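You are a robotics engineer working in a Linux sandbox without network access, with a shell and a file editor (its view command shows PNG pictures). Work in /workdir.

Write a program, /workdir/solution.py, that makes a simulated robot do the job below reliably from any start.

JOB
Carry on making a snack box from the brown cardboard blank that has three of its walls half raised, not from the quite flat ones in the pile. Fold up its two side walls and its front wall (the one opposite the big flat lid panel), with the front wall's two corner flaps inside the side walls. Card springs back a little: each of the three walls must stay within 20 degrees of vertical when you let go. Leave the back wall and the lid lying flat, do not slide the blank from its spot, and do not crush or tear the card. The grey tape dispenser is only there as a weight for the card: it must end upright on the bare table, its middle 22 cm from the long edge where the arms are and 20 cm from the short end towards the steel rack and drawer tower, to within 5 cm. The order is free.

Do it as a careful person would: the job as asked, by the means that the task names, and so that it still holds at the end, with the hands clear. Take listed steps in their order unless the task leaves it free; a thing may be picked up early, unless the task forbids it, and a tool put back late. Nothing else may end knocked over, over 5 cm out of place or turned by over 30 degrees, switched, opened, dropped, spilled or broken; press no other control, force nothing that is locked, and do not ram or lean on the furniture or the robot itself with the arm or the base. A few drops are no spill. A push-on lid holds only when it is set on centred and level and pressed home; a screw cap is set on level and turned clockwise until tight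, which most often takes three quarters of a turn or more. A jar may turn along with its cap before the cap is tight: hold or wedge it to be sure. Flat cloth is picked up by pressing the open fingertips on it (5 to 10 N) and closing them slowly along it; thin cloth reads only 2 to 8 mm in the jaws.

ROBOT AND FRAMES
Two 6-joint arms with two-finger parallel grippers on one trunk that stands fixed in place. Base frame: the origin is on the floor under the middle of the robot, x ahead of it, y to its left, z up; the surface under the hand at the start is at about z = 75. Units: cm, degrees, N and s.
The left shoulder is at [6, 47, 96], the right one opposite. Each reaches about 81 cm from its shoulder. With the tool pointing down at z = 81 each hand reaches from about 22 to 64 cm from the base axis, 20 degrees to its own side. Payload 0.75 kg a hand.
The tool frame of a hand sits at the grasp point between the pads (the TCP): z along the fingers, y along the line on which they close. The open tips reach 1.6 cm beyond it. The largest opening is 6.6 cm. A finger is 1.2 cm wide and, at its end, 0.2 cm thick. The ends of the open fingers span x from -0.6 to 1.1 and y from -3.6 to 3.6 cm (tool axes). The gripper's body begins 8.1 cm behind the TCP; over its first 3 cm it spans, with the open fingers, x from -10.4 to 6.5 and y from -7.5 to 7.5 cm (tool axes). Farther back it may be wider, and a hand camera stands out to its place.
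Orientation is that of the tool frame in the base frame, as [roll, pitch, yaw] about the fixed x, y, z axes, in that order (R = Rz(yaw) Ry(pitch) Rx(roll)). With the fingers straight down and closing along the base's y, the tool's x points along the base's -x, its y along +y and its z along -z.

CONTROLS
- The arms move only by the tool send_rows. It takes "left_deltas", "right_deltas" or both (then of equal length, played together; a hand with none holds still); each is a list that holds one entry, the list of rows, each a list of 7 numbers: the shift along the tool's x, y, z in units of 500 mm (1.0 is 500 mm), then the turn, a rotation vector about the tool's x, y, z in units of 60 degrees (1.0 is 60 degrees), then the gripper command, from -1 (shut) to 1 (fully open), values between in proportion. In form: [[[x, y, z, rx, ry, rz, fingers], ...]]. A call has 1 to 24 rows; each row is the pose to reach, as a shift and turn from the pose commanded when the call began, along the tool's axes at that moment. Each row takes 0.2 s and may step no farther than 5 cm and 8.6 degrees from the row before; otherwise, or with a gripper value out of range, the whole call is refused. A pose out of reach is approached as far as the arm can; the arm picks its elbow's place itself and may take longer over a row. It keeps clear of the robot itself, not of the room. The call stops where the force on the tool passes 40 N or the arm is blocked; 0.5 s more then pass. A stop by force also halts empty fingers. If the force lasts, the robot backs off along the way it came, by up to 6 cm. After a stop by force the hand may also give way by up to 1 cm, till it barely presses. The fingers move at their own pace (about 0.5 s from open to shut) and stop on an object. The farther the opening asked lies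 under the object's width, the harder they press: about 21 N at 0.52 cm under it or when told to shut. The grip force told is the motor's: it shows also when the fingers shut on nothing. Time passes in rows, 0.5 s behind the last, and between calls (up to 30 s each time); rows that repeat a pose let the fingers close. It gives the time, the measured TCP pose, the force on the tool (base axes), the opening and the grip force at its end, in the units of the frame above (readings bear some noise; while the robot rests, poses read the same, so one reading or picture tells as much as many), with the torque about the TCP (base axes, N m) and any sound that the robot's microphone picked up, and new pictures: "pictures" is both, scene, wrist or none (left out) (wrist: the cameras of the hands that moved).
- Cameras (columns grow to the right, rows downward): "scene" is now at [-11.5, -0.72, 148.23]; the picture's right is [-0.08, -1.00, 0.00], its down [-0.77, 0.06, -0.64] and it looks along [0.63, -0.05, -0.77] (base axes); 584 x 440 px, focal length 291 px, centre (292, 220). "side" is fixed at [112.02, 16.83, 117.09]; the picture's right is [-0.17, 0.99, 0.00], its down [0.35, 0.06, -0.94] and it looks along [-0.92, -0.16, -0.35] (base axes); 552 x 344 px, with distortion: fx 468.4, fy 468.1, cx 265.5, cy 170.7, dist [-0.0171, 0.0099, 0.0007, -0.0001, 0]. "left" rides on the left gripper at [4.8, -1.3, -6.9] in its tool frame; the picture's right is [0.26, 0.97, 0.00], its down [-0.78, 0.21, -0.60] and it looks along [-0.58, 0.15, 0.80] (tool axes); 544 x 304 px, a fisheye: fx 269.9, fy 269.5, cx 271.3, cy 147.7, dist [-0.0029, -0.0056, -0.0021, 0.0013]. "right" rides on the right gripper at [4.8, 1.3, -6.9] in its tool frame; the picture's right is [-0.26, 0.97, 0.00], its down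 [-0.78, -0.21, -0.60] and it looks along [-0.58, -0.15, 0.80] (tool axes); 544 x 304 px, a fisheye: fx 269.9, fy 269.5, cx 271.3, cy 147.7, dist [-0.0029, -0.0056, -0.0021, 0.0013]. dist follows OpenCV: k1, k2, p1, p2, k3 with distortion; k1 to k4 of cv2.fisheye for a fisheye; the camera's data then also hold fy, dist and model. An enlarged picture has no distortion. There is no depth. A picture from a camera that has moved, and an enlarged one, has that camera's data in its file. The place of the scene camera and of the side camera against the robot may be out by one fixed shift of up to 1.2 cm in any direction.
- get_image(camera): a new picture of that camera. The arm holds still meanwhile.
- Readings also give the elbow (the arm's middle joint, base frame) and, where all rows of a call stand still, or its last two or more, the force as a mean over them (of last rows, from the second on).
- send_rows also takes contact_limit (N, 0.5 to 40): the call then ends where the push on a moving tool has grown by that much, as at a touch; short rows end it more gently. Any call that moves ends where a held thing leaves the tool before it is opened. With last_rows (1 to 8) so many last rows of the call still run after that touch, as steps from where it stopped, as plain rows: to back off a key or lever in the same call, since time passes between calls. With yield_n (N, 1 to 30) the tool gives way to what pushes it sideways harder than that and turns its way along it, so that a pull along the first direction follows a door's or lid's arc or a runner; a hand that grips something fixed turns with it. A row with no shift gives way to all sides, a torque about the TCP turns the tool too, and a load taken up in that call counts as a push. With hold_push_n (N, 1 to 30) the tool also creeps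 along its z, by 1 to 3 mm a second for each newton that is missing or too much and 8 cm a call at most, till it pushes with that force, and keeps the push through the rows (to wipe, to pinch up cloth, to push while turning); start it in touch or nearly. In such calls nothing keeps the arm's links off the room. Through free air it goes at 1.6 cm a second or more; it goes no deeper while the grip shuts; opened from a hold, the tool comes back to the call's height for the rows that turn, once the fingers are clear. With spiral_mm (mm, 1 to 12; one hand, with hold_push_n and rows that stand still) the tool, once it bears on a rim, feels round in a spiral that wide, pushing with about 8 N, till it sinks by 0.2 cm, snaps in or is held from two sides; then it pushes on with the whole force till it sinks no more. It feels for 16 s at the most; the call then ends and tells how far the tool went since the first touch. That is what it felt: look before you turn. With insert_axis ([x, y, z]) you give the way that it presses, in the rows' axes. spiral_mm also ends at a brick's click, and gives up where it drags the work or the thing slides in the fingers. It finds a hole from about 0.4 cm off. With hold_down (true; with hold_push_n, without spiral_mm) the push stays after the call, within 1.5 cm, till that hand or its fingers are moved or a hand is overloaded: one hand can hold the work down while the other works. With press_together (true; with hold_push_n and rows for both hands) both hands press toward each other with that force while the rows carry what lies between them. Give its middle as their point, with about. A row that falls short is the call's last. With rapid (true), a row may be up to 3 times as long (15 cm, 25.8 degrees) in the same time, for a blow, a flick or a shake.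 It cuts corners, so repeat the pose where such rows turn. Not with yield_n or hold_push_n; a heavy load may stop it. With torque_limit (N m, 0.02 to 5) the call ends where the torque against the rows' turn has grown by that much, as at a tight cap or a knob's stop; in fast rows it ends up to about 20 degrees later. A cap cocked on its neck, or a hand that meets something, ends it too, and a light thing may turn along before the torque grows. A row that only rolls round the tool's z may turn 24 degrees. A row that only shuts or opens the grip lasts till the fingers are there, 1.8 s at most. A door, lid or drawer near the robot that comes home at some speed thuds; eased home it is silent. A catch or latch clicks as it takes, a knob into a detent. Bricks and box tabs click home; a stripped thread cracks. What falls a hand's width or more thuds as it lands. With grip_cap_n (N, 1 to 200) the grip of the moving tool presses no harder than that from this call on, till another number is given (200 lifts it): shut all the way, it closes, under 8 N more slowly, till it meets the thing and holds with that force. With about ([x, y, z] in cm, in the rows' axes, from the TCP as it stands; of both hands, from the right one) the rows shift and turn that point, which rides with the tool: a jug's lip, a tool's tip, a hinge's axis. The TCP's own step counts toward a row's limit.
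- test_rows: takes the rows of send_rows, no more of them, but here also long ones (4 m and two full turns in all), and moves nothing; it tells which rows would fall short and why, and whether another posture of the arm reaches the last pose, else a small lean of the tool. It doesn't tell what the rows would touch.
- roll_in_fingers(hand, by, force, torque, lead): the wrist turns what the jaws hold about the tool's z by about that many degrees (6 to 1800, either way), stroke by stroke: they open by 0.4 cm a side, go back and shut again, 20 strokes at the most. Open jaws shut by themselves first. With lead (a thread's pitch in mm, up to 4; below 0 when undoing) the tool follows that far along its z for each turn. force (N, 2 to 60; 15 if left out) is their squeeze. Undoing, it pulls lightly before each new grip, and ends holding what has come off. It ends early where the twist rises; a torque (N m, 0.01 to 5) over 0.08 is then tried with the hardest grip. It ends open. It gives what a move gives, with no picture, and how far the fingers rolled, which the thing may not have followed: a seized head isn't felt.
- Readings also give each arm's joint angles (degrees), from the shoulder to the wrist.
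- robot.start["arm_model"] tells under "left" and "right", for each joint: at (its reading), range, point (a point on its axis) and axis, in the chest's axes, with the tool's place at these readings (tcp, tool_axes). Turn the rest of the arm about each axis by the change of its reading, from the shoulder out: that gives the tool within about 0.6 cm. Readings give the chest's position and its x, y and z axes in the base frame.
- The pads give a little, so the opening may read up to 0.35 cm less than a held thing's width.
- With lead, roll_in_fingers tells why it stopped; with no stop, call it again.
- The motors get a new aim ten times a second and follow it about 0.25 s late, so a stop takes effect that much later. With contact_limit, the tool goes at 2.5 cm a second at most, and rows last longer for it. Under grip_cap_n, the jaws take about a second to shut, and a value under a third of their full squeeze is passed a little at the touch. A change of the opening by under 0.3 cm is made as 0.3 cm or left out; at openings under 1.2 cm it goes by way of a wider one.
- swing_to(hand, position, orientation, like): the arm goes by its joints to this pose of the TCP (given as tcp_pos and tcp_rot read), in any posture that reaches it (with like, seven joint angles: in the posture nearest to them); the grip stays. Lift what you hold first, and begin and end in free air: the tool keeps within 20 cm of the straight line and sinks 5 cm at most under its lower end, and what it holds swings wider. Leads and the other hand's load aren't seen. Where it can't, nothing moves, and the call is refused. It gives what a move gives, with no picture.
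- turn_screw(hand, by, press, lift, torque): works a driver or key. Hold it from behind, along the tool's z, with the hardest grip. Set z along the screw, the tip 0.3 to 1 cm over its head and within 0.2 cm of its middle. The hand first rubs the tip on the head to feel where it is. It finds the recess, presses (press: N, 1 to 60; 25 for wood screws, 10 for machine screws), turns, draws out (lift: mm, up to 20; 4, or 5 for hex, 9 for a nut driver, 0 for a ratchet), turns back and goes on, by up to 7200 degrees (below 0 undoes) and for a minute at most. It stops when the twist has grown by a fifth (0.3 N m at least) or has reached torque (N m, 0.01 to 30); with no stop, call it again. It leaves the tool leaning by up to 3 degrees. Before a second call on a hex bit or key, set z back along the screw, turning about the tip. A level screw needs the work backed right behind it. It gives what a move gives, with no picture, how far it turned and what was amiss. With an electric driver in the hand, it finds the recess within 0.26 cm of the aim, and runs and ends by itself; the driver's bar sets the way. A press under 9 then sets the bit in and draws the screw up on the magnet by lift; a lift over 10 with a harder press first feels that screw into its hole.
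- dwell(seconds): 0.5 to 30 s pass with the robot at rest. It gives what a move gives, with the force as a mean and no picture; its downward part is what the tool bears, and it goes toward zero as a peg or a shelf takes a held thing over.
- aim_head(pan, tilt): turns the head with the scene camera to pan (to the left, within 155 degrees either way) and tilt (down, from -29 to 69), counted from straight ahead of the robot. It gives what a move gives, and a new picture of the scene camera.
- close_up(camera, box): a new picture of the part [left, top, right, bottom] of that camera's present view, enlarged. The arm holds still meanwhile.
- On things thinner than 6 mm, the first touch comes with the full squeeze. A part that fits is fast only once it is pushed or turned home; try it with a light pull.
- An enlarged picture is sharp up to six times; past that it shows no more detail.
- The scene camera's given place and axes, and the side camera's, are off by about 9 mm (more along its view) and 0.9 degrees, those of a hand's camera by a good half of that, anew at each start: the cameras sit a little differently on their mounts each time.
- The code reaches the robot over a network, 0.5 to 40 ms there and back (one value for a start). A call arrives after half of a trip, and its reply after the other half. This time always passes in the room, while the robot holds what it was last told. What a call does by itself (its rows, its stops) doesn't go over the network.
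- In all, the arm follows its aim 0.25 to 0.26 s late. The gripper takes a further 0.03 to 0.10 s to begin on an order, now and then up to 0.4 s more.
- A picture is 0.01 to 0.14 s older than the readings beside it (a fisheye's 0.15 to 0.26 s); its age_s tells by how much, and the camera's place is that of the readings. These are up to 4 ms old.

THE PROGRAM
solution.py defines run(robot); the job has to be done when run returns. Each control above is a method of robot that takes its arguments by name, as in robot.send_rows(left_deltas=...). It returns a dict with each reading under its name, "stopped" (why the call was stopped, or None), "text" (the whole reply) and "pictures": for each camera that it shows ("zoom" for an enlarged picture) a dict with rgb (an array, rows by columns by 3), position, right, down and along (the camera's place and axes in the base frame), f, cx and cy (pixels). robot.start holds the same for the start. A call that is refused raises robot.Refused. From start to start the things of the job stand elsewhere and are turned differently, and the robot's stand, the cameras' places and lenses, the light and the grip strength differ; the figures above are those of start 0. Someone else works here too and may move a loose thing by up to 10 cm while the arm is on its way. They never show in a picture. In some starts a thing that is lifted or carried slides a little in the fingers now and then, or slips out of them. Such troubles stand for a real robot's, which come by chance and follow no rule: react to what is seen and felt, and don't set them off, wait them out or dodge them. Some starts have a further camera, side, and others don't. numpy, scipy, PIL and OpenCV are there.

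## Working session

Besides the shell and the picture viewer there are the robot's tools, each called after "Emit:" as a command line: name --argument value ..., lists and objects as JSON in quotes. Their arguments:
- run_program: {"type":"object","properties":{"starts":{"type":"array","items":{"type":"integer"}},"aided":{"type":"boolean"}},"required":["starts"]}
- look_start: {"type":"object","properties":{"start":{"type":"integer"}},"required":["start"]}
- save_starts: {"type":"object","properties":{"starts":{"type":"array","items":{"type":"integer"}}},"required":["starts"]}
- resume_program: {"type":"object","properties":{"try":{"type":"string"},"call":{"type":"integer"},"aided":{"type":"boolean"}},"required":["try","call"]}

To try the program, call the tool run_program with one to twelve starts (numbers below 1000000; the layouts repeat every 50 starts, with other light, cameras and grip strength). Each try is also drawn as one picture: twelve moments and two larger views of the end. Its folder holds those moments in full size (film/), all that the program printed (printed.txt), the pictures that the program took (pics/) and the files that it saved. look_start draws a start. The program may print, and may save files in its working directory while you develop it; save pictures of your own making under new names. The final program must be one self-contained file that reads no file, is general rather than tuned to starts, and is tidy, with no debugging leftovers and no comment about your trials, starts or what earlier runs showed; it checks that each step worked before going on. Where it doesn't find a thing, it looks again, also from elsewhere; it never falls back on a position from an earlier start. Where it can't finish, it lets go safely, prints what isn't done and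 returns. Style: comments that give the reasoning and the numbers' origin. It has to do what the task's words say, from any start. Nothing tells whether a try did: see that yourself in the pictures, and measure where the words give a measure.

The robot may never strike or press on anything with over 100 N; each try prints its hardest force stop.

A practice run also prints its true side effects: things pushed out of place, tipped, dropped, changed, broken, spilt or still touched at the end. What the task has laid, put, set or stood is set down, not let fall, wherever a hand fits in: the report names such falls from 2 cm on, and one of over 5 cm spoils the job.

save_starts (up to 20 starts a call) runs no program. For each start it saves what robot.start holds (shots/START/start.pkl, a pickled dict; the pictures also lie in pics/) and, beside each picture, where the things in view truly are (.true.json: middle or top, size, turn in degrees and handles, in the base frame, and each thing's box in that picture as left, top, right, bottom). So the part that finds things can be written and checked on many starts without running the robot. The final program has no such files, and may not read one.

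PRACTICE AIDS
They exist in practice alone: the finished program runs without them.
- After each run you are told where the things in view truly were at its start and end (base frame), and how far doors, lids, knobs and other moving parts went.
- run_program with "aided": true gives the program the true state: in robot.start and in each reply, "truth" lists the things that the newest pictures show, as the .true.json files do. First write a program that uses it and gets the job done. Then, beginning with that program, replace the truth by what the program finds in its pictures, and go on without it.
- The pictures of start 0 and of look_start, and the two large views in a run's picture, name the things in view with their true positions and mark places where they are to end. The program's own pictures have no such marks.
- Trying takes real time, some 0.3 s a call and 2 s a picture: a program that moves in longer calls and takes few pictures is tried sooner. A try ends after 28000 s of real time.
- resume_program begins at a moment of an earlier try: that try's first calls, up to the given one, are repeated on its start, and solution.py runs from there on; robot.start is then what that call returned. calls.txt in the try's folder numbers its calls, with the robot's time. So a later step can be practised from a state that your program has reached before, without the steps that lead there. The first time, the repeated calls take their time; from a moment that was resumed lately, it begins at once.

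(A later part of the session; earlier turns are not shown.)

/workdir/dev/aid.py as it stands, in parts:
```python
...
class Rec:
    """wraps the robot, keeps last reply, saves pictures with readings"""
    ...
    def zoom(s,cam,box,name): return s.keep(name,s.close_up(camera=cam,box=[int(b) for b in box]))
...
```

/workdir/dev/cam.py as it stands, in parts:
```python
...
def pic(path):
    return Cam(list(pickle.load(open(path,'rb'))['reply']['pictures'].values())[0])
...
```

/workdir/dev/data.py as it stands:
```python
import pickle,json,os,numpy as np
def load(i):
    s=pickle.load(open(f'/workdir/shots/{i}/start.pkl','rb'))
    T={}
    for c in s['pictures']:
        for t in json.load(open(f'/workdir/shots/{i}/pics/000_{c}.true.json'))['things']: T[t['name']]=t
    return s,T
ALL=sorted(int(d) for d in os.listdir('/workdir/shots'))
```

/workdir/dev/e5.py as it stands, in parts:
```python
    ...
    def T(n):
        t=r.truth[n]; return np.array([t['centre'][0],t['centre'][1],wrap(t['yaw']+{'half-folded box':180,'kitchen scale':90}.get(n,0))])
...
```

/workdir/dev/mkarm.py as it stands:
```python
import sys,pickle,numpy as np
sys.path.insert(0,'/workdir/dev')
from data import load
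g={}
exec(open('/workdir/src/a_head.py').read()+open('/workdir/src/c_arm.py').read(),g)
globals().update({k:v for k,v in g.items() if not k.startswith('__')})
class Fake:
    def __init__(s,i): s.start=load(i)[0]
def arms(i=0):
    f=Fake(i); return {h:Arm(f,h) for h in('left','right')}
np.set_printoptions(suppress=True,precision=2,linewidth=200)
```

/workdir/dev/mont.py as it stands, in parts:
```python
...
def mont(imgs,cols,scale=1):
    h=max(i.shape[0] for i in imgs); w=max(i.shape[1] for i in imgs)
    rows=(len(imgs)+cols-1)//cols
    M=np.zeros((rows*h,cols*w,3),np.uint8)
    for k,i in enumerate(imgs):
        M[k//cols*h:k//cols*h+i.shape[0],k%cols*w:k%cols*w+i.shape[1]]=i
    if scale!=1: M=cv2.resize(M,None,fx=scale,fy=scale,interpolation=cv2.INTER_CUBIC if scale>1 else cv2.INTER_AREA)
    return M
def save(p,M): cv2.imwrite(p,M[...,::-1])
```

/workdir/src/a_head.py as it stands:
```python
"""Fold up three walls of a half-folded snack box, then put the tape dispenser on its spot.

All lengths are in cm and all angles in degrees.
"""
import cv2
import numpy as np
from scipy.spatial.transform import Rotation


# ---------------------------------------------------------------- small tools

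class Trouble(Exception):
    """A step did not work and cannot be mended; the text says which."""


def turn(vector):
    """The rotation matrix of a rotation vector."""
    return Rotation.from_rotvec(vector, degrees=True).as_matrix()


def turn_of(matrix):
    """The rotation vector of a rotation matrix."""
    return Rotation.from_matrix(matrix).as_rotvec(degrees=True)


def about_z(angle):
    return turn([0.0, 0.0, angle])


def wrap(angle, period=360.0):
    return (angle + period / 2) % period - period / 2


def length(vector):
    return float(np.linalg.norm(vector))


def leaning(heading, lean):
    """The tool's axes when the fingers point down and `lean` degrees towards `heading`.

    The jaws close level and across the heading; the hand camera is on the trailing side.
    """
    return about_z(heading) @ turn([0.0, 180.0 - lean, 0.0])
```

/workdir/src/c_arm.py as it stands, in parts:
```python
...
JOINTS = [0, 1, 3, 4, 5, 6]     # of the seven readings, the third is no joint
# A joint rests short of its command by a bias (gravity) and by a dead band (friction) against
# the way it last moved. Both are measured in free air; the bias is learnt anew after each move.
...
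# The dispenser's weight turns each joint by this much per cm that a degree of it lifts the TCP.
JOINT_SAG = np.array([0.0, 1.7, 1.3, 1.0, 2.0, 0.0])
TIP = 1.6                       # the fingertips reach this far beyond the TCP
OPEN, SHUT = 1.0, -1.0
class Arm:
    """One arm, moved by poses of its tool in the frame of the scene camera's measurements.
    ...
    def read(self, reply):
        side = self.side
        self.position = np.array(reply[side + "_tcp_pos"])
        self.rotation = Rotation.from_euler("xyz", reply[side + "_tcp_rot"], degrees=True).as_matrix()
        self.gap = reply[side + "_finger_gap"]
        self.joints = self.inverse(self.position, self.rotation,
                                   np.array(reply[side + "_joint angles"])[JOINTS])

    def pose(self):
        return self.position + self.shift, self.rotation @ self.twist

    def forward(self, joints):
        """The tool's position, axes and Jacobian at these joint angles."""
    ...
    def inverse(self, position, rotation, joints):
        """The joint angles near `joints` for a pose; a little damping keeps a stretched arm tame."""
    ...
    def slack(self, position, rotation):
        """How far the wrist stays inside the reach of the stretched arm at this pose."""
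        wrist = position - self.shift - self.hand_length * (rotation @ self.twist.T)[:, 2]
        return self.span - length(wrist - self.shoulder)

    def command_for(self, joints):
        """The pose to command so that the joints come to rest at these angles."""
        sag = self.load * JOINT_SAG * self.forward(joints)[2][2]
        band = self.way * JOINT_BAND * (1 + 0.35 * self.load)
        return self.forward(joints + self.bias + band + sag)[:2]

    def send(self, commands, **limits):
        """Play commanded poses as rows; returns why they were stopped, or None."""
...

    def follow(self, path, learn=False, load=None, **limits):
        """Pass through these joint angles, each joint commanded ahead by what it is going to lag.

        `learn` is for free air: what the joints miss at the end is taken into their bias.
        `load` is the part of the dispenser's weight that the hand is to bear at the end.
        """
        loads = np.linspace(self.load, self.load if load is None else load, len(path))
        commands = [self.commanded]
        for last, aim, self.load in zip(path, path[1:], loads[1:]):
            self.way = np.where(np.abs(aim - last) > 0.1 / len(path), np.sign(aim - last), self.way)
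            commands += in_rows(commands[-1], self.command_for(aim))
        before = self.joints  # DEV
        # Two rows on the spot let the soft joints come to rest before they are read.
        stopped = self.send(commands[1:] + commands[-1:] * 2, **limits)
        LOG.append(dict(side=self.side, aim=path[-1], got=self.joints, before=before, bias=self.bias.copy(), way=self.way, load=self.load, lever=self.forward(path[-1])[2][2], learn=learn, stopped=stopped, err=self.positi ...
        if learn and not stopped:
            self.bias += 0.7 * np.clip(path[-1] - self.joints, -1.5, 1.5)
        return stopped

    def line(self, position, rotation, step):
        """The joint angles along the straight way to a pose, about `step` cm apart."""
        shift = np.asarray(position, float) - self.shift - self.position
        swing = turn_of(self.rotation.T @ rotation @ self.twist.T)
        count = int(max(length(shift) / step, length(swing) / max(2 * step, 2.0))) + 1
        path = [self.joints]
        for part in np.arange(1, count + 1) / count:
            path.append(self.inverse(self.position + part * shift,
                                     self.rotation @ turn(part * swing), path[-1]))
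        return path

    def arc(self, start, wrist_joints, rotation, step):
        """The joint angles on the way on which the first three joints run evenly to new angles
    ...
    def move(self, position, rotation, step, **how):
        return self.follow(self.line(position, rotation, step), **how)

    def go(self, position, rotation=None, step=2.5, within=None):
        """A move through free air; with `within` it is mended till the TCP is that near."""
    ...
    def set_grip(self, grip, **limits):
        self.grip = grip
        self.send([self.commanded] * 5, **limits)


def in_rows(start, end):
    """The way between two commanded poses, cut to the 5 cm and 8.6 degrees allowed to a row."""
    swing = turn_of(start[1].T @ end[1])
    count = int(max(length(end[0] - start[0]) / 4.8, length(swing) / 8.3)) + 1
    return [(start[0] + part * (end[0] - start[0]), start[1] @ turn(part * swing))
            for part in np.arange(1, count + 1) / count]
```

```bash
cd /workdir; grep -n -A4 "pick1" runs/011_start9/printed.txt | cut -c1-220; cat > dev/showlog.py <<'E'
import pickle,numpy as np,sys
np.set_printoptions(suppress=True,precision=2,linewidth=220)
L=pickle.load(open(sys.argv[1]+'/log.pkl','rb'))
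for l in L:
    if len(sys.argv)>2 and not(l['load']>0 or l['stopped'] or l['slack']<7): continue
    print(l['side'][0],'t%.0f'%l['t'],'ld',round(l['load'],1),'F',np.array(l['force']).round(0),'err',l['err'].round(1),'sl %.1f'%l['slack'],'dq',(l['got']-l['aim']).round(1),'c-m',(l['cmd']-l['got']).round(1),'way',l['way'][:3].astype(int),'mv',(l['got']-l['before'])[1:3].round(1),'STOP' if l['stopped'] else '')
E
python3 dev/showlog.py runs/011_start9 x
```

```text
12:pick1 r [59.07 -5.   81.73] err [0.31 0.3  1.1 ] [ 0.8 -1.   0.1] gap 6.57 slack 3.3
13-  gap 1.89 =[53.1, -4.9, 75.0],-180.0,0 disp=[59.1, -4.7, 78.7],1.0,1 scale=[64.3, 25.0, 75.9],-90.0,0
14-  load stopped in row 8 (right hand): the force on the tool passed  [59.73 -4.6  84.4 ] F [2.1, -0.6, -2.4] gap 1.89 =[53.1, -4.9, 75.0],-180.0,0 disp=[59.3, -4.4, 80.4],1.0,1 scale=[64.3, 25.0, 75.9],-90.0,0
15-[ 46.95  59.69  48.52 -45.89  46.58  72.87] [46.95 50.55 45.52] [ 56.28  52.55  64.96  47.76  31.99 -68.37]
16-  up stopped in row 3 (right hand): the force on the tool passed  [59.66 -4.94 83.98] F [-8.0, -9.8, -1.4] gap 1.89 =[53.1, -4.9, 75.0],-180.0,0 disp=[59.2, -4.8, 79.9],0.0,1 scale=[64.3, 25.0, 75.9],-90.0,0
l t57 ld 0.0 F [-19.  16.   2.] err [ 0.1 -0.  -0.1] sl 6.4 dq [-0.   0.1 -0.  -0.1 -0.3  0.1] c-m [-0.1  0.4 -1.3 -0.6 -0.1  0.5] way [ 1  1 -1] mv [ 1.3 -3.3] 
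r t70 ld 0.0 F [-22. -24.   3.] err [-0.2  0.2 -0.5] sl 3.2 dq [ 0.1  0.4 -0.2  0.5 -0.1 -0.4] c-m [-0.4  0.  -0.8 -0.8  0.2  0.7] way [-1  1 -1] mv [ 16.  -19.5] 
r t72 ld 0.0 F [22. 26. -5.] err [-0.1 -0.2 -0.8] sl 3.3 dq [-0.   0.5  0.3 -0.1  0.1  0.1] c-m [-0.4 -2.5 -0.  -1.3  0.1  1. ] way [-1 -1  1] mv [0.1 0.5] 
r t73 ld 0.0 F [-1. -1. -8.] err [-0.1  0.2 -0.2] sl 3.2 dq [ 0.   0.1  0.   0.7 -0.4 -0.4] c-m [-0.4 -2.4 -1.1 -1.3 -0.2  0.8] way [-1 -1 -1] mv [-0.4 -0.3] 
r t74 ld 0.0 F [ 2.  3. -7.] err [ 0.1 -0.1  0.3] sl 3.2 dq [ 0.  -0.2 -0.1 -0.5  0.3  0.5] c-m [-0.4 -2.2 -1.  -1.3  0.   0.9] way [-1 -1 -1] mv [-0.3 -0.1] 
r t75 ld 0.0 F [ 9. 10.  1.] err [-0.2 -0.  -0.4] sl 3.4 dq [ 0.  -0.2  1.   0.1 -0.6  0.1] c-m [-0.4  0.1 -0.8 -0.8  0.   0.3] way [-1  1  1] mv [0. 1.] 
r t77 ld 0.0 F [-11. -11.   5.] err [0.3 0.3 1.1] sl 3.2 dq [ 0.  -0.5 -0.7 -0.3 -0.   0.1] c-m [-0.4  0.5 -1.  -1.2 -0.1  0.9] way [-1  1 -1] mv [ 2.5 -1.2] 
r t81 ld 1.0 F [ 2. -1. -2.] err [0.4 0.4 0.9] sl 2.6 dq [-0.   0.5 -2.7  1.   1.2 -0.7] c-m [-0.4 -5.  -0.1 -1.9 -0.7  0.9] way [-1 -1 -1] mv [-0.1 -3.5] STOP
r t82 ld 1.0 F [ -8. -10.  -1.] err [ 0.8  0.6 -9.2] sl 2.8 dq [-0.1  9.   0.4 -4.9 -6.9  9. ] c-m [ -0.4 -13.5  -3.2   4.1   7.4  -8.8] way [-1 -1 -1] mv [-0.1  0.8] STOP
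r t83 ld 1.0 F [-1. -3. -0.] err [ 21.6 -19.6 -10.3] sl 3.0 dq [ -9.4   8.9   2.  -74.1   0.5 115.8] c-m [   9.4  -13.5   -4.9   73.6   -0.1 -115.6] way [ 1 -1 -1] mv [-0.1  1.6] STOP
r t85 ld 1.0 F [-16. -21.   1.] err [ 15.  -11.7   0.4] sl 7.2 dq [ -5.6  -3.8   4.9 -75.5  -5.8 105.4] c-m [   5.6    2.2   -6.1   74.9    5.3 -105.2] way [1 1 1] mv [-10.9  20. ] STOP
r t89 ld 1.0 F [2. 3. 1.] err [1.2 0.8 2.4] sl 5.9 dq [-0.2 -0.8 -2.7 -2.8  0.1  1.4] c-m [ 0.2 -0.7  1.5  2.3 -0.6 -1.1] way [1 1 1] mv [ 3.2 -5.2] 
r t91 ld 0.0 F [ -9. -11.   8.] err [1.2 0.6 1.9] sl 6.0 dq [-0.3 -0.6 -2.1 -1.9 -0.3  1.3] c-m [ 0.3  0.6  1.6  1.1  0.2 -1. ] way [1 1 1] mv [0.2 0.6] 
r t94 ld 0.0 F [ 0.  0. -9.] err [ 0.8 -0.1  0. ] sl 6.0 dq [-0.3  0.5 -1.7 -3.4  0.7  1.8] c-m [ 0.3 -2.7  1.1  1.9 -0.1 -0.8] way [ 1 -1  1] mv [-4.2 -0.6] 
r t96 ld 0.0 F [-1. -0. -9.] err [0.4 0.2 0.7] sl 5.1 dq [ 0.  -0.1 -1.2 -1.6  0.1 -0.1] c-m [ 0.2 -2.5  0.5  1.1 -0.1 -0. ] way [ 1 -1 -1] mv [-3.4 -3.8] 
l t112 ld 1.0 F [  2.  -4. -15.] err [ 0.3 -0.1  0.7] sl 19.6 dq [-0.1 -0.6 -0.7 -0.5  0.8  0.2] c-m [-0.3 -3.4 -0.3 -0.6 -1.4  0.6] way [-1 -1 -1] mv [-1.8 -1.5] 
l t113 ld 1.0 F [ -1.   1. -17.] err [ 0.2 -0.2  0.8] sl 19.2 dq [ 0.1 -0.7 -0.7 -0.5  0.6  0.4] c-m [-0.1 -3.3 -0.3 -0.6 -1.3  0.5] way [ 1 -1 -1] mv [-2.7 -1. ] 
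l t116 ld 1.0 F [-19.   6.  -5.] err [ 0.   0.2 -0.4] sl 14.5 dq [-0.2  0.4  0.1 -0.2 -0.2 -0.6] c-m [-0.4 -1.1 -0.6 -0.5 -0.8  0.3] way [-1  1 -1] mv [  9.  -12.8] 
l t118 ld 1.0 F [ 4. -0.  1.] err [-0.3 -0.2 -0.2] sl 15.0 dq [ 0.3 -0.1  0.7  0.3 -0.5  0. ] c-m [-0.3 -0.9  0.4  0.1 -1.3  0.1] way [1 1 1] mv [1.5 1.4] 
l t119 ld 1.0 F [-20.   6.  -4.] err [ 0.2  0.1 -0. ] sl 13.2 dq [-0.2  0.3 -0.6 -0.   0.4  0.1] c-m [-0.5 -1.3 -0.5 -0.8 -0.9  0.9] way [-1  1 -1] mv [ 2.6 -5.3] 
l t121 ld 1.0 F [6. 0. 5.] err [-0.1 -0.2  0.1] sl 13.7 dq [ 0.2 -0.2  0.3  0.3 -0.2 -0.1] c-m [-0.2 -1.   0.6 -0.1 -1.5  0.2] way [1 1 1] mv [1.  1.4] 
```

```bash
cd /workdir; cat > /tmp/t3.py <<'E'
import sys; sys.path.insert(0,'/workdir/dev')
from mkarm import *
for st in (1,2,3):
  A=arms(st)
  model,log=pickle.load(open(f'/workdir/runs/007_start{st}/log.pkl','rb'))
  for side in('right','left'):
    X=[];Y=[];Y2=[];Ms=[]
    for h,tag,cmd,r in log:
        if h!=side or tag!='big': continue
        a=A[h]; a.read(r); qc=a.inverse(np.array(cmd[0]),np.array(cmd[1]),a.joints); p,R,J=a.forward(a.joints)
        F=np.array(r[h+'_force']); M=np.array(r[h+'_wrist_torque']); Jv=np.degrees(J[:3])/100
        X.append(qc-a.joints); Y.append(Jv.T@F+J[3:].T@M); Ms.append(M)
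    X=np.array(X);Y=np.array(Y)
    print(st,side,'|M|',np.abs(Ms).mean(0),np.abs(Ms).max(0))
    for j in range(6):
        k=np.polyfit(X[:,j],Y[:,j],1); print('   j',j,'k %.2f off %.2f res %.2f  rng %.2f'%(k[0],k[1],np.std(Y[:,j]-np.polyval(k,X[:,j])),np.std(Y[:,j])),end='')
        if j%3==2: print()
E
python3 /tmp/t3.py
```

```text
1 right |M| [0.2  0.12 0.09] [0.32 0.28 0.27]
   j 0 k -0.14 off -0.00 res 1.10  rng 1.10   j 1 k -0.24 off 0.38 res 1.05  rng 1.09   j 2 k -6.21 off 1.13 res 1.40  rng 4.09
   j 3 k 0.20 off 0.07 res 0.34  rng 0.35   j 4 k 3.79 off 2.59 res 2.11  rng 2.70   j 5 k 0.02 off 0.00 res 0.05  rng 0.06
1 left |M| [0.19 0.15 0.12] [0.32 0.27 0.26]
   j 0 k -1.46 off -0.04 res 1.18  rng 1.23   j 1 k 0.02 off 0.97 res 1.22  rng 1.22   j 2 k -8.13 off 1.14 res 1.45  rng 4.79
   j 3 k 0.36 off 0.29 res 0.41  rng 0.44   j 4 k 1.81 off 1.39 res 2.89  rng 2.96   j 5 k 0.04 off -0.01 res 0.05  rng 0.05
2 right |M| [0.29 0.17 0.13] [0.49 0.37 0.27]
   j 0 k 0.73 off -0.06 res 1.17  rng 1.18   j 1 k 0.12 off 0.54 res 1.42  rng 1.42   j 2 k -7.96 off 2.19 res 1.75  rng 5.21
   j 3 k 0.32 off 0.11 res 0.49  rng 0.51   j 4 k 4.16 off 2.45 res 2.61  rng 3.16   j 5 k 0.05 off -0.03 res 0.06  rng 0.06
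2 left |M| [0.25 0.17 0.15] [0.39 0.37 0.26]
   j 0 k 0.29 off 0.05 res 1.27  rng 1.27   j 1 k 0.16 off 1.21 res 0.97  rng 0.98   j 2 k -6.96 off 1.79 res 1.66  rng 4.94
   j 3 k 0.41 off 0.29 res 0.38  rng 0.43   j 4 k 3.27 off 2.77 res 2.75  rng 3.09   j 5 k 0.06 off -0.02 res 0.06  rng 0.06
3 right |M| [0.22 0.14 0.11] [0.36 0.32 0.25]
   j 0 k 1.27 off -0.01 res 1.15  rng 1.18   j 1 k 0.15 off 0.60 res 1.33  rng 1.34   j 2 k -8.40 off 4.79 res 2.10  rng 5.07
   j 3 k 0.33 off 0.14 res 0.44  rng 0.47   j 4 k 4.15 off 3.54 res 2.68  rng 3.12   j 5 k 0.03 off -0.01 res 0.06  rng 0.06
3 left |M| [0.28 0.19 0.16] [0.42 0.36 0.36]
   j 0 k 0.28 off -0.07 res 1.15  rng 1.15   j 1 k 0.07 off 1.19 res 1.22  rng 1.22   j 2 k -6.77 off 1.26 res 1.73  rng 4.76
   j 3 k 0.42 off 0.39 res 0.42  rng 0.47   j 4 k 2.14 off 1.47 res 2.69  rng 2.87   j 5 k 0.04 off -0.00 res 0.05  rng 0.06
```

```bash
cd /workdir; cat > /tmp/t3.py <<'E'
import sys; sys.path.insert(0,'/workdir/dev')
from mkarm import *
for st in (1,2,3):
  A=arms(st)
  model,log=pickle.load(open(f'/workdir/runs/007_start{st}/log.pkl','rb'))
  for side in('right','left'):
    X=[];Y=[];Y2=[];Ms=[]
    for h,tag,cmd,r in log:
        if h!=side or tag not in('big','dwell'): continue
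        a=A[h]; a.read(r); qc=a.inverse(np.array(cmd[0]),np.array(cmd[1]),a.joints); p,R,J=a.forward(a.joints)
        F=np.array(r[h+'_force']); M=np.array(r[h+'_wrist_torque']); Jv=np.degrees(J[:3])/100
        Jw=Jv+np.cross(J[3:].T,-a.hand_length*R[:,2]/100).T
        X.append(qc-a.joints); Y.append(Jw.T@F); Ms.append(M)
        if st==1 and side=='right' and len(X)<22: print(tag,(qc-a.joints),(Jw.T@F)[:3],J[3:].T[3:]@M, a.joints[1:3])
    X=np.array(X);Y=np.array(Y)
    print(st,side,end='')
    for j in range(3):
        k=np.polyfit(X[:,j],Y[:,j],1); print('   j',j,'k %.2f off %.2f res %.2f  rng %.2f'%(k[0],k[1],np.std(Y[:,j]-np.polyval(k,X[:,j])),np.std(Y[:,j])),end='')
    print()
E
python3 /tmp/t3.py
```

```text
big [ 0.29  0.62  0.85 -1.1  -1.36  1.36] [-0.39 -2.36 -1.78] [0.12 0.21 0.07] [20.42 95.43]
big [-0.23  0.44 -0.19  0.07 -0.55  0.26] [ 0.33 -1.98  2.03] [-0.07 -0.26  0.01] [29.45 80.09]
dwell [-0.19  0.44 -0.1   0.01 -0.56  0.26] [ 0.57 -1.99  1.64] [-0.05 -0.31 -0.02] [29.45 80.  ]
dwell [-0.18  0.33  0.04  0.   -0.6   0.27] [-0.16 -1.84  1.39] [-0.06 -0.23 -0.02] [29.56 79.86]
big [ 0.2  -0.4   0.57 -0.67 -0.74  0.72] [ 0.34 -0.38 -1.79] [0.09 0.27 0.04] [29.89 83.49]
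big [-0.01 -1.45  0.9  -1.05 -1.54  1.12] [-0.3   3.04 -1.46] [0.06 0.2  0.04] [ 15.53 112.41]
big [-0.13  0.53 -0.24 -0.43 -0.69  0.47] [-0.26 -2.33  1.65] [-0.01 -0.24 -0.02] [29.96 79.9 ]
big [-0.15 -0.2   0.42 -0.49 -0.54  0.78] [ 0.07  0.4  -1.33] [ 0.09 -0.23  0.05] [30.05 87.82]
big [ 0.21 -1.64  0.93  0.15 -1.04 -0.02] [-0.16  3.1  -1.56] [-0.04  0.3  -0.02] [ 14.3  108.53]
dwell [ 0.15 -1.4   0.54  0.06 -0.91 -0.13] [-0.12  3.21 -1.42] [-0.05  0.33 -0.01] [ 14.07 108.91]
dwell [ 0.13 -1.32  0.51  0.   -0.94  0.  ] [ 0.13  2.93 -0.6 ] [-0.05  0.18 -0.01] [ 13.98 108.94]
big [-0.15  0.58 -0.2  -0.53 -0.36  0.3 ] [ 0.26 -2.03  1.69] [ 0.16 -0.13  0.08] [20.01 92.33]
big [-0.14  0.54 -0.32 -0.08 -0.38  0.9 ] [-0.06 -1.77  2.12] [-0.1  -0.3  -0.07] [30.1 75.5]
big [ 0.11 -1.91  0.68 -0.12 -0.3   0.33] [-0.04  4.28 -0.94] [ 0.08 -0.33  0.02] [29.26 79.33]
big [-0.28 -1.75  0.72 -0.69 -1.09  1.11] [ 0.4   3.86 -1.23] [0.11 0.29 0.02] [28.73 83.44]
big [ 0.05  0.72 -0.5  -0.49 -0.65  0.17] [-0.26 -1.84  1.74] [0.15 0.35 0.12] [33.75 80.76]
dwell [ 0.02  0.61 -0.4  -0.36 -0.61  0.05] [-0.2 -2.6  1.2] [0.14 0.3  0.07] [33.86 80.66]
dwell [ 0.01  0.51 -0.21 -0.4  -0.69  0.1 ] [ 0.29 -2.36  0.67] [0.13 0.24 0.09] [33.96 80.47]
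big [-0.04 -1.49  0.67  0.16 -1.25  0.17] [ 0.    3.22 -1.93] [-0.07  0.28 -0.08] [ 13.02 105.95]
big [-0.22  1.09 -0.76  0.39 -0.29  0.07] [ 0.06 -1.48  1.94] [-0.05 -0.25 -0.03] [21.   97.12]
big [ 0.04  0.72 -0.47 -0.2  -0.06  0.49] [-0.34 -1.77  2.01] [ 0.09 -0.2  -0.01] [23.34 88.26]
1 right   j 0 k -0.54 off -0.02 res 0.22  rng 0.24   j 1 k -2.40 off -0.40 res 0.56  rng 2.61   j 2 k -2.52 off 0.54 res 0.59  rng 1.56
1 left   j 0 k -1.49 off 0.01 res 0.25  rng 0.42   j 1 k -2.57 off -0.48 res 0.49  rng 2.38   j 2 k -3.58 off 0.59 res 0.51  rng 1.93
2 right   j 0 k -0.54 off 0.01 res 0.21  rng 0.24   j 1 k -2.45 off -0.65 res 0.49  rng 2.52   j 2 k -3.49 off 1.03 res 0.87  rng 2.19
2 left   j 0 k -1.15 off 0.05 res 0.32  rng 0.38   j 1 k -2.38 off 0.26 res 0.55  rng 2.43   j 2 k -3.00 off 0.95 res 0.71  rng 1.97
3 right   j 0 k -0.45 off 0.01 res 0.27  rng 0.28   j 1 k -2.61 off -1.04 res 0.59  rng 2.48   j 2 k -3.42 off 2.07 res 1.21  rng 2.07
3 left   j 0 k -0.71 off 0.00 res 0.23  rng 0.27   j 1 k -2.27 off 0.05 res 0.62  rng 2.21   j 2 k -2.78 off 0.54 res 1.11  rng 1.97
```

```bash
cd /workdir; cat > /tmp/t3.py <<'E'
import sys; sys.path.insert(0,'/workdir/dev')
from mkarm import *
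for st in (1,2,3):
  A=arms(st)
  model,log=pickle.load(open(f'/workdir/runs/007_start{st}/log.pkl','rb'))
  for side in('right','left'):
    X=[];Y=[];E=[];Q=[];D=[]
    for h,tag,cmd,r in log:
        if h!=side: continue
        a=A[h]; a.read(r); qc=a.inverse(np.array(cmd[0]),np.array(cmd[1]),a.joints); p,R,J=a.forward(a.joints)
        F=np.array(r[h+'_force']); M=np.array(r[h+'_wrist_torque']); Jv=np.degrees(J[:3])/100
        Jw=Jv+np.cross(J[3:].T,-a.hand_length*R[:,2]/100).T
        X.append(qc-a.joints); Y.append(Jw.T@F); Q.append(a.joints); D.append(np.array(r[h+'_joint angles'])[JOINTS]-a.joints)
    X=np.array(X);Y=np.array(Y);Q=np.array(Q);D=np.array(D)
    print(st,side,'readings-IK mean',D.mean(0),'sd',D.std(0))
    for j in (1,2):
        M=np.c_[X,np.ones(len(X))]; k=np.linalg.lstsq(M,Y[:,j],rcond=None)[0]
        print('   j',j,k,'res %.2f'%np.std(Y[:,j]-M@k))
E
python3 /tmp/t3.py
```

```text
1 right readings-IK mean [-0.01  0.02 -0.07  0.01  0.04 -0.03] sd [0.03 0.04 0.05 0.05 0.06 0.06]
   j 1 [-0.17 -2.66 -0.35  0.24  0.53  0.29 -0.2 ] res 0.39
   j 2 [-0.14 -0.31 -3.73  0.74 -0.44  0.52  0.33] res 0.64
1 left readings-IK mean [-0.01 -0.02  0.01 -0.    0.01 -0.  ] sd [0.04 0.04 0.05 0.05 0.06 0.07]
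   j 1 [-0.31 -2.53 -0.02  0.19  0.87  0.35  0.15] res 0.40
   j 2 [ 0.61 -0.09 -4.07  0.76 -0.62 -0.17  0.89] res 0.58
2 right readings-IK mean [ 0.   -0.03 -0.01  0.01  0.04 -0.03] sd [0.04 0.04 0.05 0.06 0.06 0.07]
   j 1 [ 0.73 -2.58 -0.59  0.22  0.03  0.34 -0.76] res 0.39
   j 2 [-0.31 -0.24 -3.86  1.41  0.35  1.01  1.44] res 0.75
2 left readings-IK mean [-0.01 -0.03 -0.    0.01  0.03 -0.02] sd [0.04 0.03 0.05 0.05 0.06 0.06]
   j 1 [-0.62 -2.67 -0.34  0.66  0.71  0.51  0.97] res 0.38
   j 2 [-1.03 -0.43 -4.21  0.93 -0.03  1.18  0.77] res 0.88
3 right readings-IK mean [ 0.    0.   -0.    0.    0.01  0.01] sd [0.04 0.04 0.05 0.05 0.05 0.06]
   j 1 [ 0.42 -2.63 -0.51 -0.24 -0.01 -0.27 -0.67] res 0.43
   j 2 [-1.14  0.03 -3.94  1.04  0.11  1.49  1.99] res 0.89
3 left readings-IK mean [-0.01  0.02 -0.01  0.   -0.   -0.01] sd [0.03 0.04 0.05 0.04 0.05 0.06]
   j 1 [-0.96 -2.34  0.06 -0.14  0.79  0.12  0.28] res 0.42
   j 2 [-0.85 -0.3  -4.08  2.52 -0.87  2.76 -0.35] res 0.90
```

```bash
cd /workdir; cat > dev/e6.py <<'E'
LOG=[]
def run(robot):
    r=Rec(robot); a=Arm(r,'right'); L=Arm(r,'left'); L.go([30,38,100],leaning(0,0),step=3.5)
    R=leaning(0,45); a.go([50,-5,92],R); a.go([59.07,-5,88],R,step=1.5)
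    c=a.inverse(*a.commanded,a.joints)
    def tau():
        F=np.array(r.last['right_force']); w=a.position-a.hand_length*a.rotation[:,2]; J=a.forward(a.joints)[2]
        Jw=np.degrees(J[:3])/100+np.cross(J[3:].T,-a.hand_length*a.rotation[:,2]/100).T
        return (Jw.T@F)[1:3]
    def step(d2,d3,n=1):
        nonlocal c
        cm=[]
        for k in range(n):
            c=c+np.array([0,d2,d3,0,0,0])/n; cm.append(a.forward(c)[:2])
        s=a.send(cm+cm[-1:]); print('d',d2,d3,'c-m',(c-a.joints)[1:5],'q',a.joints[1:3],'tau',tau(),'STOP' if s else '')
        if s: c=a.joints.copy()
    print(a.slack(*a.pose()))
    step(0,0); step(-1,0.3)
    for k in range(7): step(0,0.15)
    for k in range(10): step(0,-0.15)
    for k in range(2): step(0,0.15)
    for k in range(6): step(-0.4,0)
    step(-2,0,4); step(-2,0,2); step(0,0); step(0,0);step(2,0,1); step(2,0,2); step(2,0,4); step(0,0)
E
cat src/a_head.py src/c_arm.py dev/aid.py dev/e6.py > solution.py
```

```text
(no output)
```

Emit:
run_program --starts '[9]' --aided true

```text
start 9: the program ran to its end; ended at 41 s after 38 calls; force stops 0; side effects: none; picture: runs/012_start9/film.png
truly, at the start (base frame, cm): left wall middle [53.0, 4.9, 77.7], turned to 54.9 degrees (shut 90.0, open 0.0); right wall middle [53.0, -14.9, 77.7], turned to 54.9 degrees (shut 90.0, open 0.0); front wall middle [45.0, -5.0, 77.9], turned to 55.0 degrees (shut 90.0, open 0.0); tape dispenser middle [59.0, -5.0, 78.7], turned 0.0 degrees; packing table's front top [43.0, 7.0, 75.0], turned -90.0 degrees; front right corner flap middle [47.4, -12.8, 79.6], turned to 90.0 degrees (shut 90.0, open 0.0); front left corner flap middle [47.4, 2.8, 79.6], turned to 90.0 degrees (shut 90.0, open 0.0); front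 right locking tongue middle [49.5, -15.5, 78.6], turned to -0.0 degrees (shut 25.0, open 0.0); front left locking tongue middle [49.5, 5.5, 78.6], turned to -0.0 degrees (shut 25.0, open 0.0); back right locking tongue middle [56.5, -15.5, 78.6], turned to -0.0 degrees (shut 25.0, open 0.0); back left locking tongue middle [56.5, 5.5, 78.6], turned to -0.0 degrees (shut 25.0, open 0.0); half-folded box middle [53.0, -5.0, 75.0], turned -180.0 degrees; kitchen scale tare button middle [55.7, 19.5, 76.9], slid to -0.0 (shut 0.0, open 0.2); back right corner flap middle [62.3, -15.5, 75.1], turned to 0.1 degrees (shut 90.0, open 0.0); back left corner flap middle [62.3, 5.5, 75.1], turned to 0.1 degrees (shut 90.0, open 0.0); back wall middle [62.5, -5.0, 75.0], turned to 0.0 degrees (shut 90.0, open 0.0)
truly, at the end (base frame, cm): left wall middle [53.0, 4.9, 77.7], turned to 54.9 degrees (shut 90.0, open 0.0); right wall middle [53.0, -14.9, 77.7], turned to 54.9 degrees (shut 90.0, open 0.0); front wall middle [45.0, -5.0, 77.9], turned to 55.0 degrees (shut 90.0, open 0.0); tape dispenser middle [59.0, -5.0, 78.7], turned 0.0 degrees; packing table's front top [43.0, 7.0, 75.0], turned -90.0 degrees; back wall middle [62.5, -5.0, 75.0], turned to 0.0 degrees (shut 90.0, open 0.0); back left locking tongue middle [56.5, 5.5, 78.6], turned to -0.0 degrees (shut 25.0, open 0.0); back right locking tongue middle [56.5, -15.5, 78.6], turned to -0.0 degrees (shut 25.0, open 0.0); half-folded box middle [53.0, -5.0, 75.0], turned -180.0 degrees; front left corner flap middle [47.4, 2.8, 79.6], turned to 90.0 degrees (shut 90.0, open 0.0); front right corner flap middle [47.4, -12.8, 79.6], turned to 90.0 degrees (shut 90.0, open 0.0); front left locking tongue middle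 [49.5, 5.5, 78.6], turned to -0.0 degrees (shut 25.0, open 0.0); back left corner flap middle [62.3, 5.5, 75.1], turned to 0.1 degrees (shut 90.0, open 0.0); front right locking tongue middle [49.5, -15.5, 78.6], turned to -0.0 degrees (shut 25.0, open 0.0); back right corner flap middle [62.3, -15.5, 75.1], turned to 0.1 degrees (shut 90.0, open 0.0); lid panel middle [72.1, -5.0, 75.0], turned to -0.0 degrees (shut 90.0, open 0.0)
truly, parts that move: left wall turns from 90 (shut) to 0 (open) degrees: 54.9 at the start, 54.9 to 54.9 on the way, 54.9 at the end; right wall turns from 90 (shut) to 0 (open) degrees: 54.9 at the start, 54.9 to 54.9 on the way, 54.9 at the end; front wall turns from 90 (shut) to 0 (open) degrees: 55 at the start, 55 to 55 on the way, 55 at the end; front right corner flap turns from 90 (shut) to 0 (open) degrees: 90 at the start, 90 to 90 on the way, 90 at the end; front left corner flap turns from 90 (shut) to 0 (open) degrees: 90 at the start, 90 to 90 on the way, 90 at the end; front right locking tongue turns from 25 (shut) to 0 (open) degrees: -0 at the start, -0 to -0 on the way, -0 at the end; front left locking tongue turns from 25 (shut) to 0 (open) degrees: -0 at the start, -0 to -0 on the way, -0 at the end; back right locking tongue turns from 25 (shut) to 0 (open) degrees: -0 at the start, -0 to -0 on the way, -0 at the end
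au [-3.03  1.46] 
d -1 0.3 c-m [-0.81 -0.66 -0.85  0.12] q [55.25 47.49] tau [ 0.75 -1.28] 
d 0 0.15 c-m [-0.8  -0.58 -0.77  0.07] q [55.23 47.56] tau [-0.01  0.5 ] 
d 0 0.15 c-m [-0.8  -0.43 -0.77  0.07] q [55.23 47.56] tau [ 0.02 -0.51] 
d 0 0.15 c-m [-0.74 -0.46 -0.82  0.12] q [55.17 47.74] tau [ 0.27 -1.71] 
d 0 0.15 c-m [-0.74 -0.71 -0.71  0.09] q [55.17 48.14] tau [ 0.81 -1.57] 
d 0 0.15 c-m [-0.77 -0.55 -0.64  0.  ] q [55.2  48.13] tau [ 0.62 -0.7 ] 
d 0 0.15 c-m [-0.69 -0.61 -0.62  0.18] q [55.12 48.34] tau [-0.19 -1.84] 
d 0 0.15 c-m [-0.66 -0.53 -1.05 -0.18] q [55.1  48.41] tau [0.02 1.55] 
d 0 -0.15 c-m [-0.77 -0.09 -1.42 -0.57] q [55.2  47.83] tau [-0.95  1.99] 
d 0 -0.15 c-m [-0.72 -0.49 -1.21 -0.13] q [55.15 48.07] tau [ 0.26 -0.85] 
d 0 -0.15 c-m [-0.7  -0.69 -1.2  -0.1 ] q [55.14 48.12] tau [-0.1   0.33] 
d 0 -0.15 c-m [-0.68 -0.68 -1.24 -0.33] q [55.11 47.96] tau [-0.48  2.1 ] 
d 0 -0.15 c-m [-0.69 -0.74 -1.31 -0.35] q [55.13 47.87] tau [-0.56  0.89] 
d 0 -0.15 c-m [-0.66 -0.97 -0.72  0.17] q [55.1  47.95] tau [ 0.46 -1.06] 
d 0 -0.15 c-m [-0.66 -1.12 -0.73  0.16] q [55.09 47.95] tau [0.64 1.01] 
d 0 -0.15 c-m [-0.7  -0.48 -1.02 -0.31] q [55.13 47.16] tau [-0.99  1.91] 
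d 0 -0.15 c-m [-0.76 -0.48 -1.04 -0.42] q [55.19 47.01] tau [-0.65  1.62] 
d 0 -0.15 c-m [-0.69 -0.29 -1.13 -0.46] q [55.12 46.67] tau [-0.66  0.06] 
d 0 0.15 c-m [-0.73 -0.28 -0.97 -0.21] q [55.16 46.81] tau [ 0.   -0.89] 
d 0 0.15 c-m [-0.69 -0.2  -1.01 -0.08] q [55.12 46.88] tau [-0.45 -1.31] 
d -0.4 0 c-m [-1.07 -0.24 -1.02 -0.25] q [55.11 46.92] tau [0.81 1.02] 
d -0.4 0 c-m [-1.48 -0.14 -1.15 -0.43] q [55.11 46.83] tau [ 1.57 -0.2 ] 
d -0.4 0 c-m [-1.84 -0.18 -1.15 -0.43] q [55.07 46.86] tau [3.01 0.89] 
d -0.4 0 c-m [-2.13 -0.72 -0.89  0.06] q [54.96 47.4 ] tau [ 4.1  -0.61] 
d -0.4 0 c-m [-2.59 -0.41 -0.93 -0.29] q [55.02 47.09] tau [4.6 0.1] 
d -0.4 0 c-m [-2.7  -0.43 -1.18 -0.3 ] q [54.73 47.11] tau [4.67 1.75] 
d -2 0 c-m [-2.68 -0.21 -1.06 -0.48] q [52.71 46.89] tau [4.45 0.46] 
d -2 0 c-m [-2.6  -0.09 -0.98 -0.41] q [50.63 46.77] tau [4.78 0.52] 
d 0 0 c-m [-2.58 -0.04 -1.01 -0.46] q [50.62 46.72] tau [3.96 0.12] 
d 0 0 c-m [-2.4  -0.34 -1.02 -0.27] q [50.43 47.02] tau [4.05 0.23] 
d 2 0 c-m [-0.36 -0.94 -0.74  0.19] q [50.39 47.62] tau [-0.25 -1.59] 
d 2 0 c-m [ 0.54 -0.78 -1.    0.17] q [51.49 47.46] tau [-2.43 -0.24] 
d 2 0 c-m [ 0.25 -0.74 -1.23 -0.03] q [53.79 47.42] tau [-2.36  1.8 ] 
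d 0 0 c-m [ 0.19 -0.65 -1.08 -0.09] q [53.84 47.33] tau [-2.84  1.42]
```

```bash
cd /workdir; head -14 runs/012_start9/printed.txt
```

```text
3.0724880161862416
d 0 0 c-m [ 0.28 -1.12 -1.21  0.14] q [55.15 47.65] tau [-3.03  1.46] 
d -1 0.3 c-m [-0.81 -0.66 -0.85  0.12] q [55.25 47.49] tau [ 0.75 -1.28] 
d 0 0.15 c-m [-0.8  -0.58 -0.77  0.07] q [55.23 47.56] tau [-0.01  0.5 ] 
d 0 0.15 c-m [-0.8  -0.43 -0.77  0.07] q [55.23 47.56] tau [ 0.02 -0.51] 
d 0 0.15 c-m [-0.74 -0.46 -0.82  0.12] q [55.17 47.74] tau [ 0.27 -1.71] 
d 0 0.15 c-m [-0.74 -0.71 -0.71  0.09] q [55.17 48.14] tau [ 0.81 -1.57] 
d 0 0.15 c-m [-0.77 -0.55 -0.64  0.  ] q [55.2  48.13] tau [ 0.62 -0.7 ] 
d 0 0.15 c-m [-0.69 -0.61 -0.62  0.18] q [55.12 48.34] tau [-0.19 -1.84] 
d 0 0.15 c-m [-0.66 -0.53 -1.05 -0.18] q [55.1  48.41] tau [0.02 1.55] 
d 0 -0.15 c-m [-0.77 -0.09 -1.42 -0.57] q [55.2  47.83] tau [-0.95  1.99] 
d 0 -0.15 c-m [-0.72 -0.49 -1.21 -0.13] q [55.15 48.07] tau [ 0.26 -0.85] 
d 0 -0.15 c-m [-0.7  -0.69 -1.2  -0.1 ] q [55.14 48.12] tau [-0.1   0.33] 
d 0 -0.15 c-m [-0.68 -0.68 -1.24 -0.33] q [55.11 47.96] tau [-0.48  2.1 ] 
```

```bash
cd /workdir
python3 - <<'E'
import sys; sys.path.insert(0,'dev')
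from cam import *; from mont import *
ims=[pic('runs/009_start0/s3a.pkl').rgb, pic('runs/009_start0/h3c.pkl').rgb]
save('view/a.png',mont(ims,2))
print([i.shape for i in ims])
E
ls runs/010_start0/film
```

```text
[(347, 552, 3), (304, 544, 3)]
00_0s.png
01_6s.png
02_18s.png
03_25s.png
04_31s.png
05_36s.png
06_50s.png
07_56s.png
08_64s.png
09_70s.png
10_82s.png
11_82s.png
```

View /workdir/view/a.png

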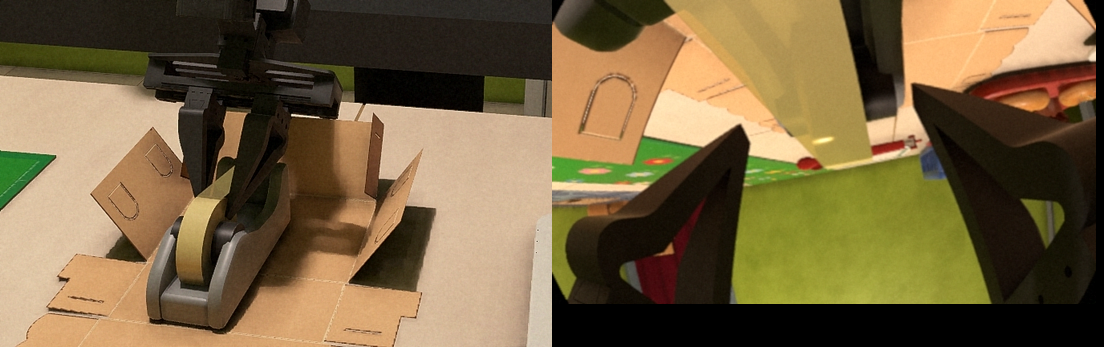

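View /workdir/runs/010_start0/film.png

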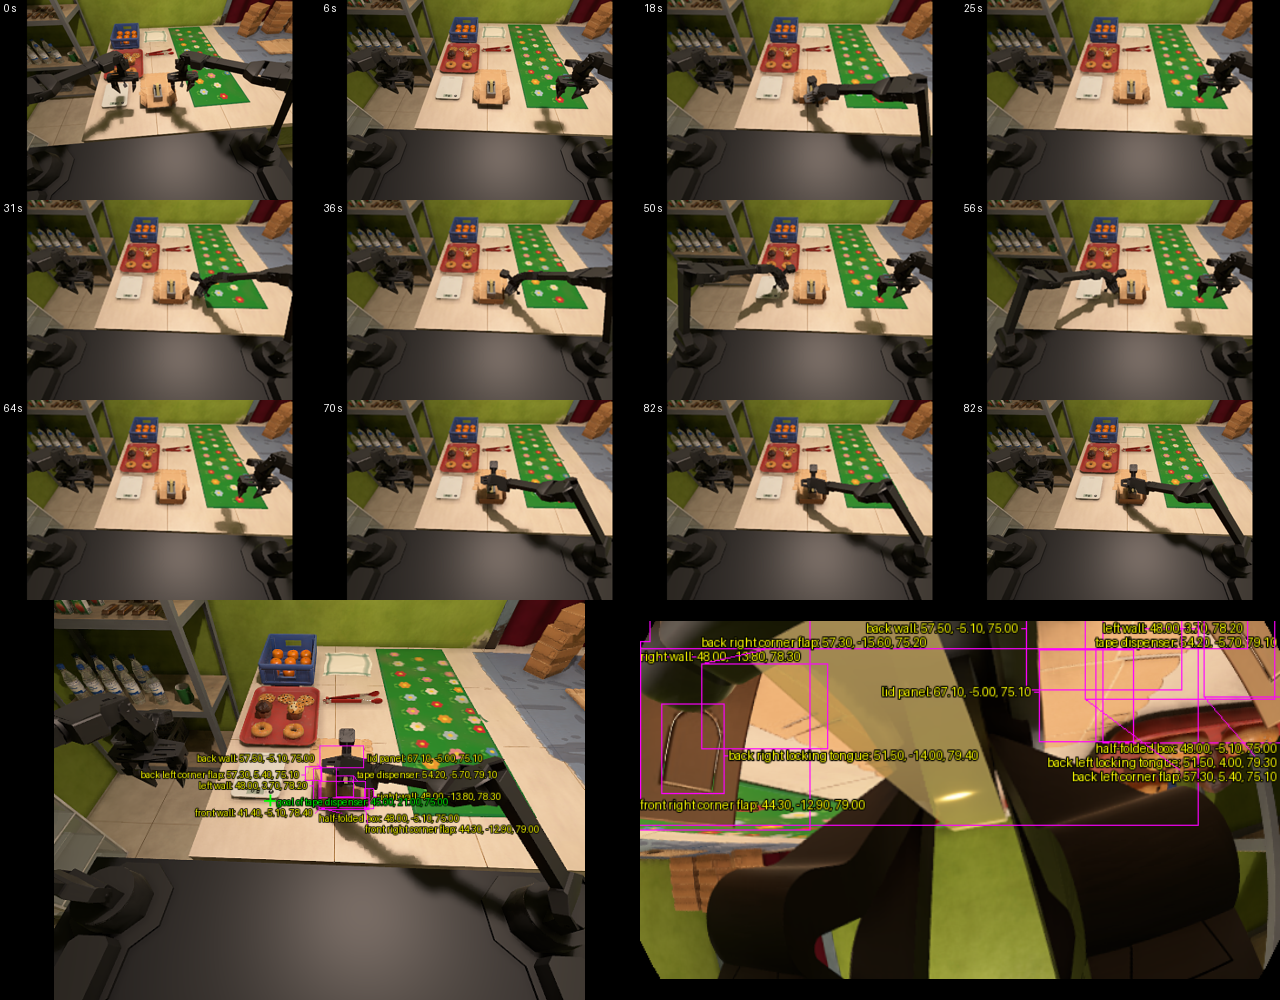

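```bash
cd /workdir; python3 - <<'E'
s=open('src/c_arm.py').read()
a=s.index('    def follow(self'); b=s.index('    def line(self')
new='''    def follow(self, path, learn=False, load=None, ease=False, **limits):
        """Pass through these joint angles, each joint commanded ahead by what it is going to lag.

        `learn` is for free air: what the joints miss at the end is taken into their bias.
        `load` is the part of the dispenser's weight that the hand is to bear at the end.
        With `ease`, shoulder and elbow are left in the middle of their dead bands.
        """
        loads = np.linspace(self.load, self.load if load is None else load, len(path))
        commands = [self.commanded]
        for last, aim, self.load in zip(path, path[1:], loads[1:]):
            self.way = np.where(np.abs(aim - last) > 0.1 / len(path), np.sign(aim - last), self.way)
            if ease and aim is path[-1]:
                self.way[SHOULDER] = 0
            commands += in_rows(commands[-1], self.command_for(aim))
        if ease:
            self.way[ELBOW] = 0
        # Two rows on the spot let the soft joints come to rest before they are read.
        commands += in_rows(commands[-1], self.command_for(path[-1])) * 2
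        before = self.joints  # DEV
        stopped = self.send(commands[1:], **limits)
        LOG.append(dict(side=self.side, aim=path[-1], got=self.joints, before=before, bias=self.bias.copy(), way=self.way.copy(), load=self.load, lever=self.forward(path[-1])[2][2], learn=learn, stopped=stopped, err=self.position - self.forward(path[-1])[0], t=self.robot.last["time_s"], force=self.robot.last[self.side + "_force"], slack=self.slack(*self.pose()), n=len(path), cmd=self.inverse(*commands[-1], path[-1])))  # DEV
        if learn and not stopped:
            self.bias += 0.7 * np.clip(path[-1] - self.joints, -1.5, 1.5)
        return stopped

'''
s=s[:a]+new+s[b:]
s=s.replace("# A joint rests short","SHOULDER, ELBOW = 1, 2\n# A joint rests short")
s=s.replace("JOINT_SAG = np.array([0.0, 1.7, 1.3, 1.0, 2.0, 0.0])","JOINT_SAG = np.array([0.0, 1.6, 0.9, 1.0, 2.0, 0.0])")
open('src/c_arm.py','w').write(s)
E
cat > dev/e7.py <<'E'
LOG=[]
TABLE=75.0
UP=np.array([0,0,1.0])
def place(pose,pts): return np.asarray(pts,float)@about_z(pose[2]).T+[pose[0],pose[1],TABLE]
def way(a): return about_z(a)[:,0]
def run(robot):
    try: job(robot)
    finally: pickle.dump(LOG,open('log.pkl','wb'))
def job(robot):
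    r=Rec(robot); a=Arm(r,'right'); L=Arm(r,'left'); L.go([30,38,100],leaning(0,0),step=3.5)
    def T(n):
        t=r.truth[n]; return np.array([t['centre'][0],t['centre'][1],wrap(t['yaw']+{'half-folded box':180,'kitchen scale':90}.get(n,0))])
    def st(tag,s):
        t=r.truth; print(' ',tag,'STOP '+s[11:18] if s else '',a.pose()[0],'sl %.1f'%a.slack(*a.pose()),'F %.0f'%length(r.last['right_force']),'fw',t['front wall']['now'],'box',t['half-folded box']['centre'][:2],'d',t['tape dispenser']['centre'],t['tape dispenser']['tilt']); return s
    B=T('half-folded box'); o=way(180); hinge=place(B,[-6,0,0]); phi=np.radians(88); R=leaning(25,25)
    corners=np.array([[x,y,TIP] for x in(-.5,.5) for y in(-.2,.2)])@R.T; c=corners[np.argmin(corners@o)]
    end=hinge+5.1*(np.cos(phi)*o+np.sin(phi)*UP)-c; start=hinge+6.5*o+3.6*UP-c
    a.grip=SHUT; a.go(start+10*UP,R); a.go(start,R,within=0.3); a.go(end+0.2*(start-end),R,step=0.7); a.move(end,R,0.3); a.go(end+3*o,R,step=1); a.go(end+4*o+12*UP,R); a.grip=OPEN
    r.get_image(camera='side')
    for lean in (50,55,50,60):
        D=T('tape dispenser'); R=leaning(D[2],lean); p=place(D,[0.8,0,5.4])-TIP*R[:,2]; print('lean',lean)
        a.go(p-6*way(0)+10*UP,R); a.go(p+5*UP,R,step=1.5); a.go(p+2.5*UP,R,step=0.7); st('at',a.move(p,R,0.5)); print('   err',a.pose()[0]-p)
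        a.set_grip(SHUT); q=a.joints; lever=a.forward(q)[2][2]
        if lean==60: r.zoom('side',[110,120,330,320],'side60')
        a.way[1:3]=0,-1; st('load',a.follow([q]*3,load=1))
        top=q[:3]-[0,(10.5+7*lever[2])/-lever[1],7]
        up=a.arc(q,top,R,0.8); s=st('up',a.follow(up,ease=True))
        q1=up[-1] if not s else a.joints
        a.way[1:3]=0
        sw=a.arc(q1,q1[:3]+[3,0,0],leaning(20,lean),0.8); st('swing',a.follow(sw+sw[-2::-1]))
        st('down',a.follow(a.arc(q1,q[:3]-[0,1,1],R,0.7))); a.follow(a.arc(LOG[-1]['aim'],q[:3]+[0,0,0.3],R,0.3)); st('unload',a.follow([LOG[-1]['aim']]*4,load=0))
        a.set_grip(OPEN); st('off',a.follow(a.arc(a.joints,a.joints[:3]-[0,5,5],R,1),ease=True))
E
cat src/a_head.py src/c_arm.py dev/aid.py dev/e7.py > solution.py
```

```text
(no output)
```

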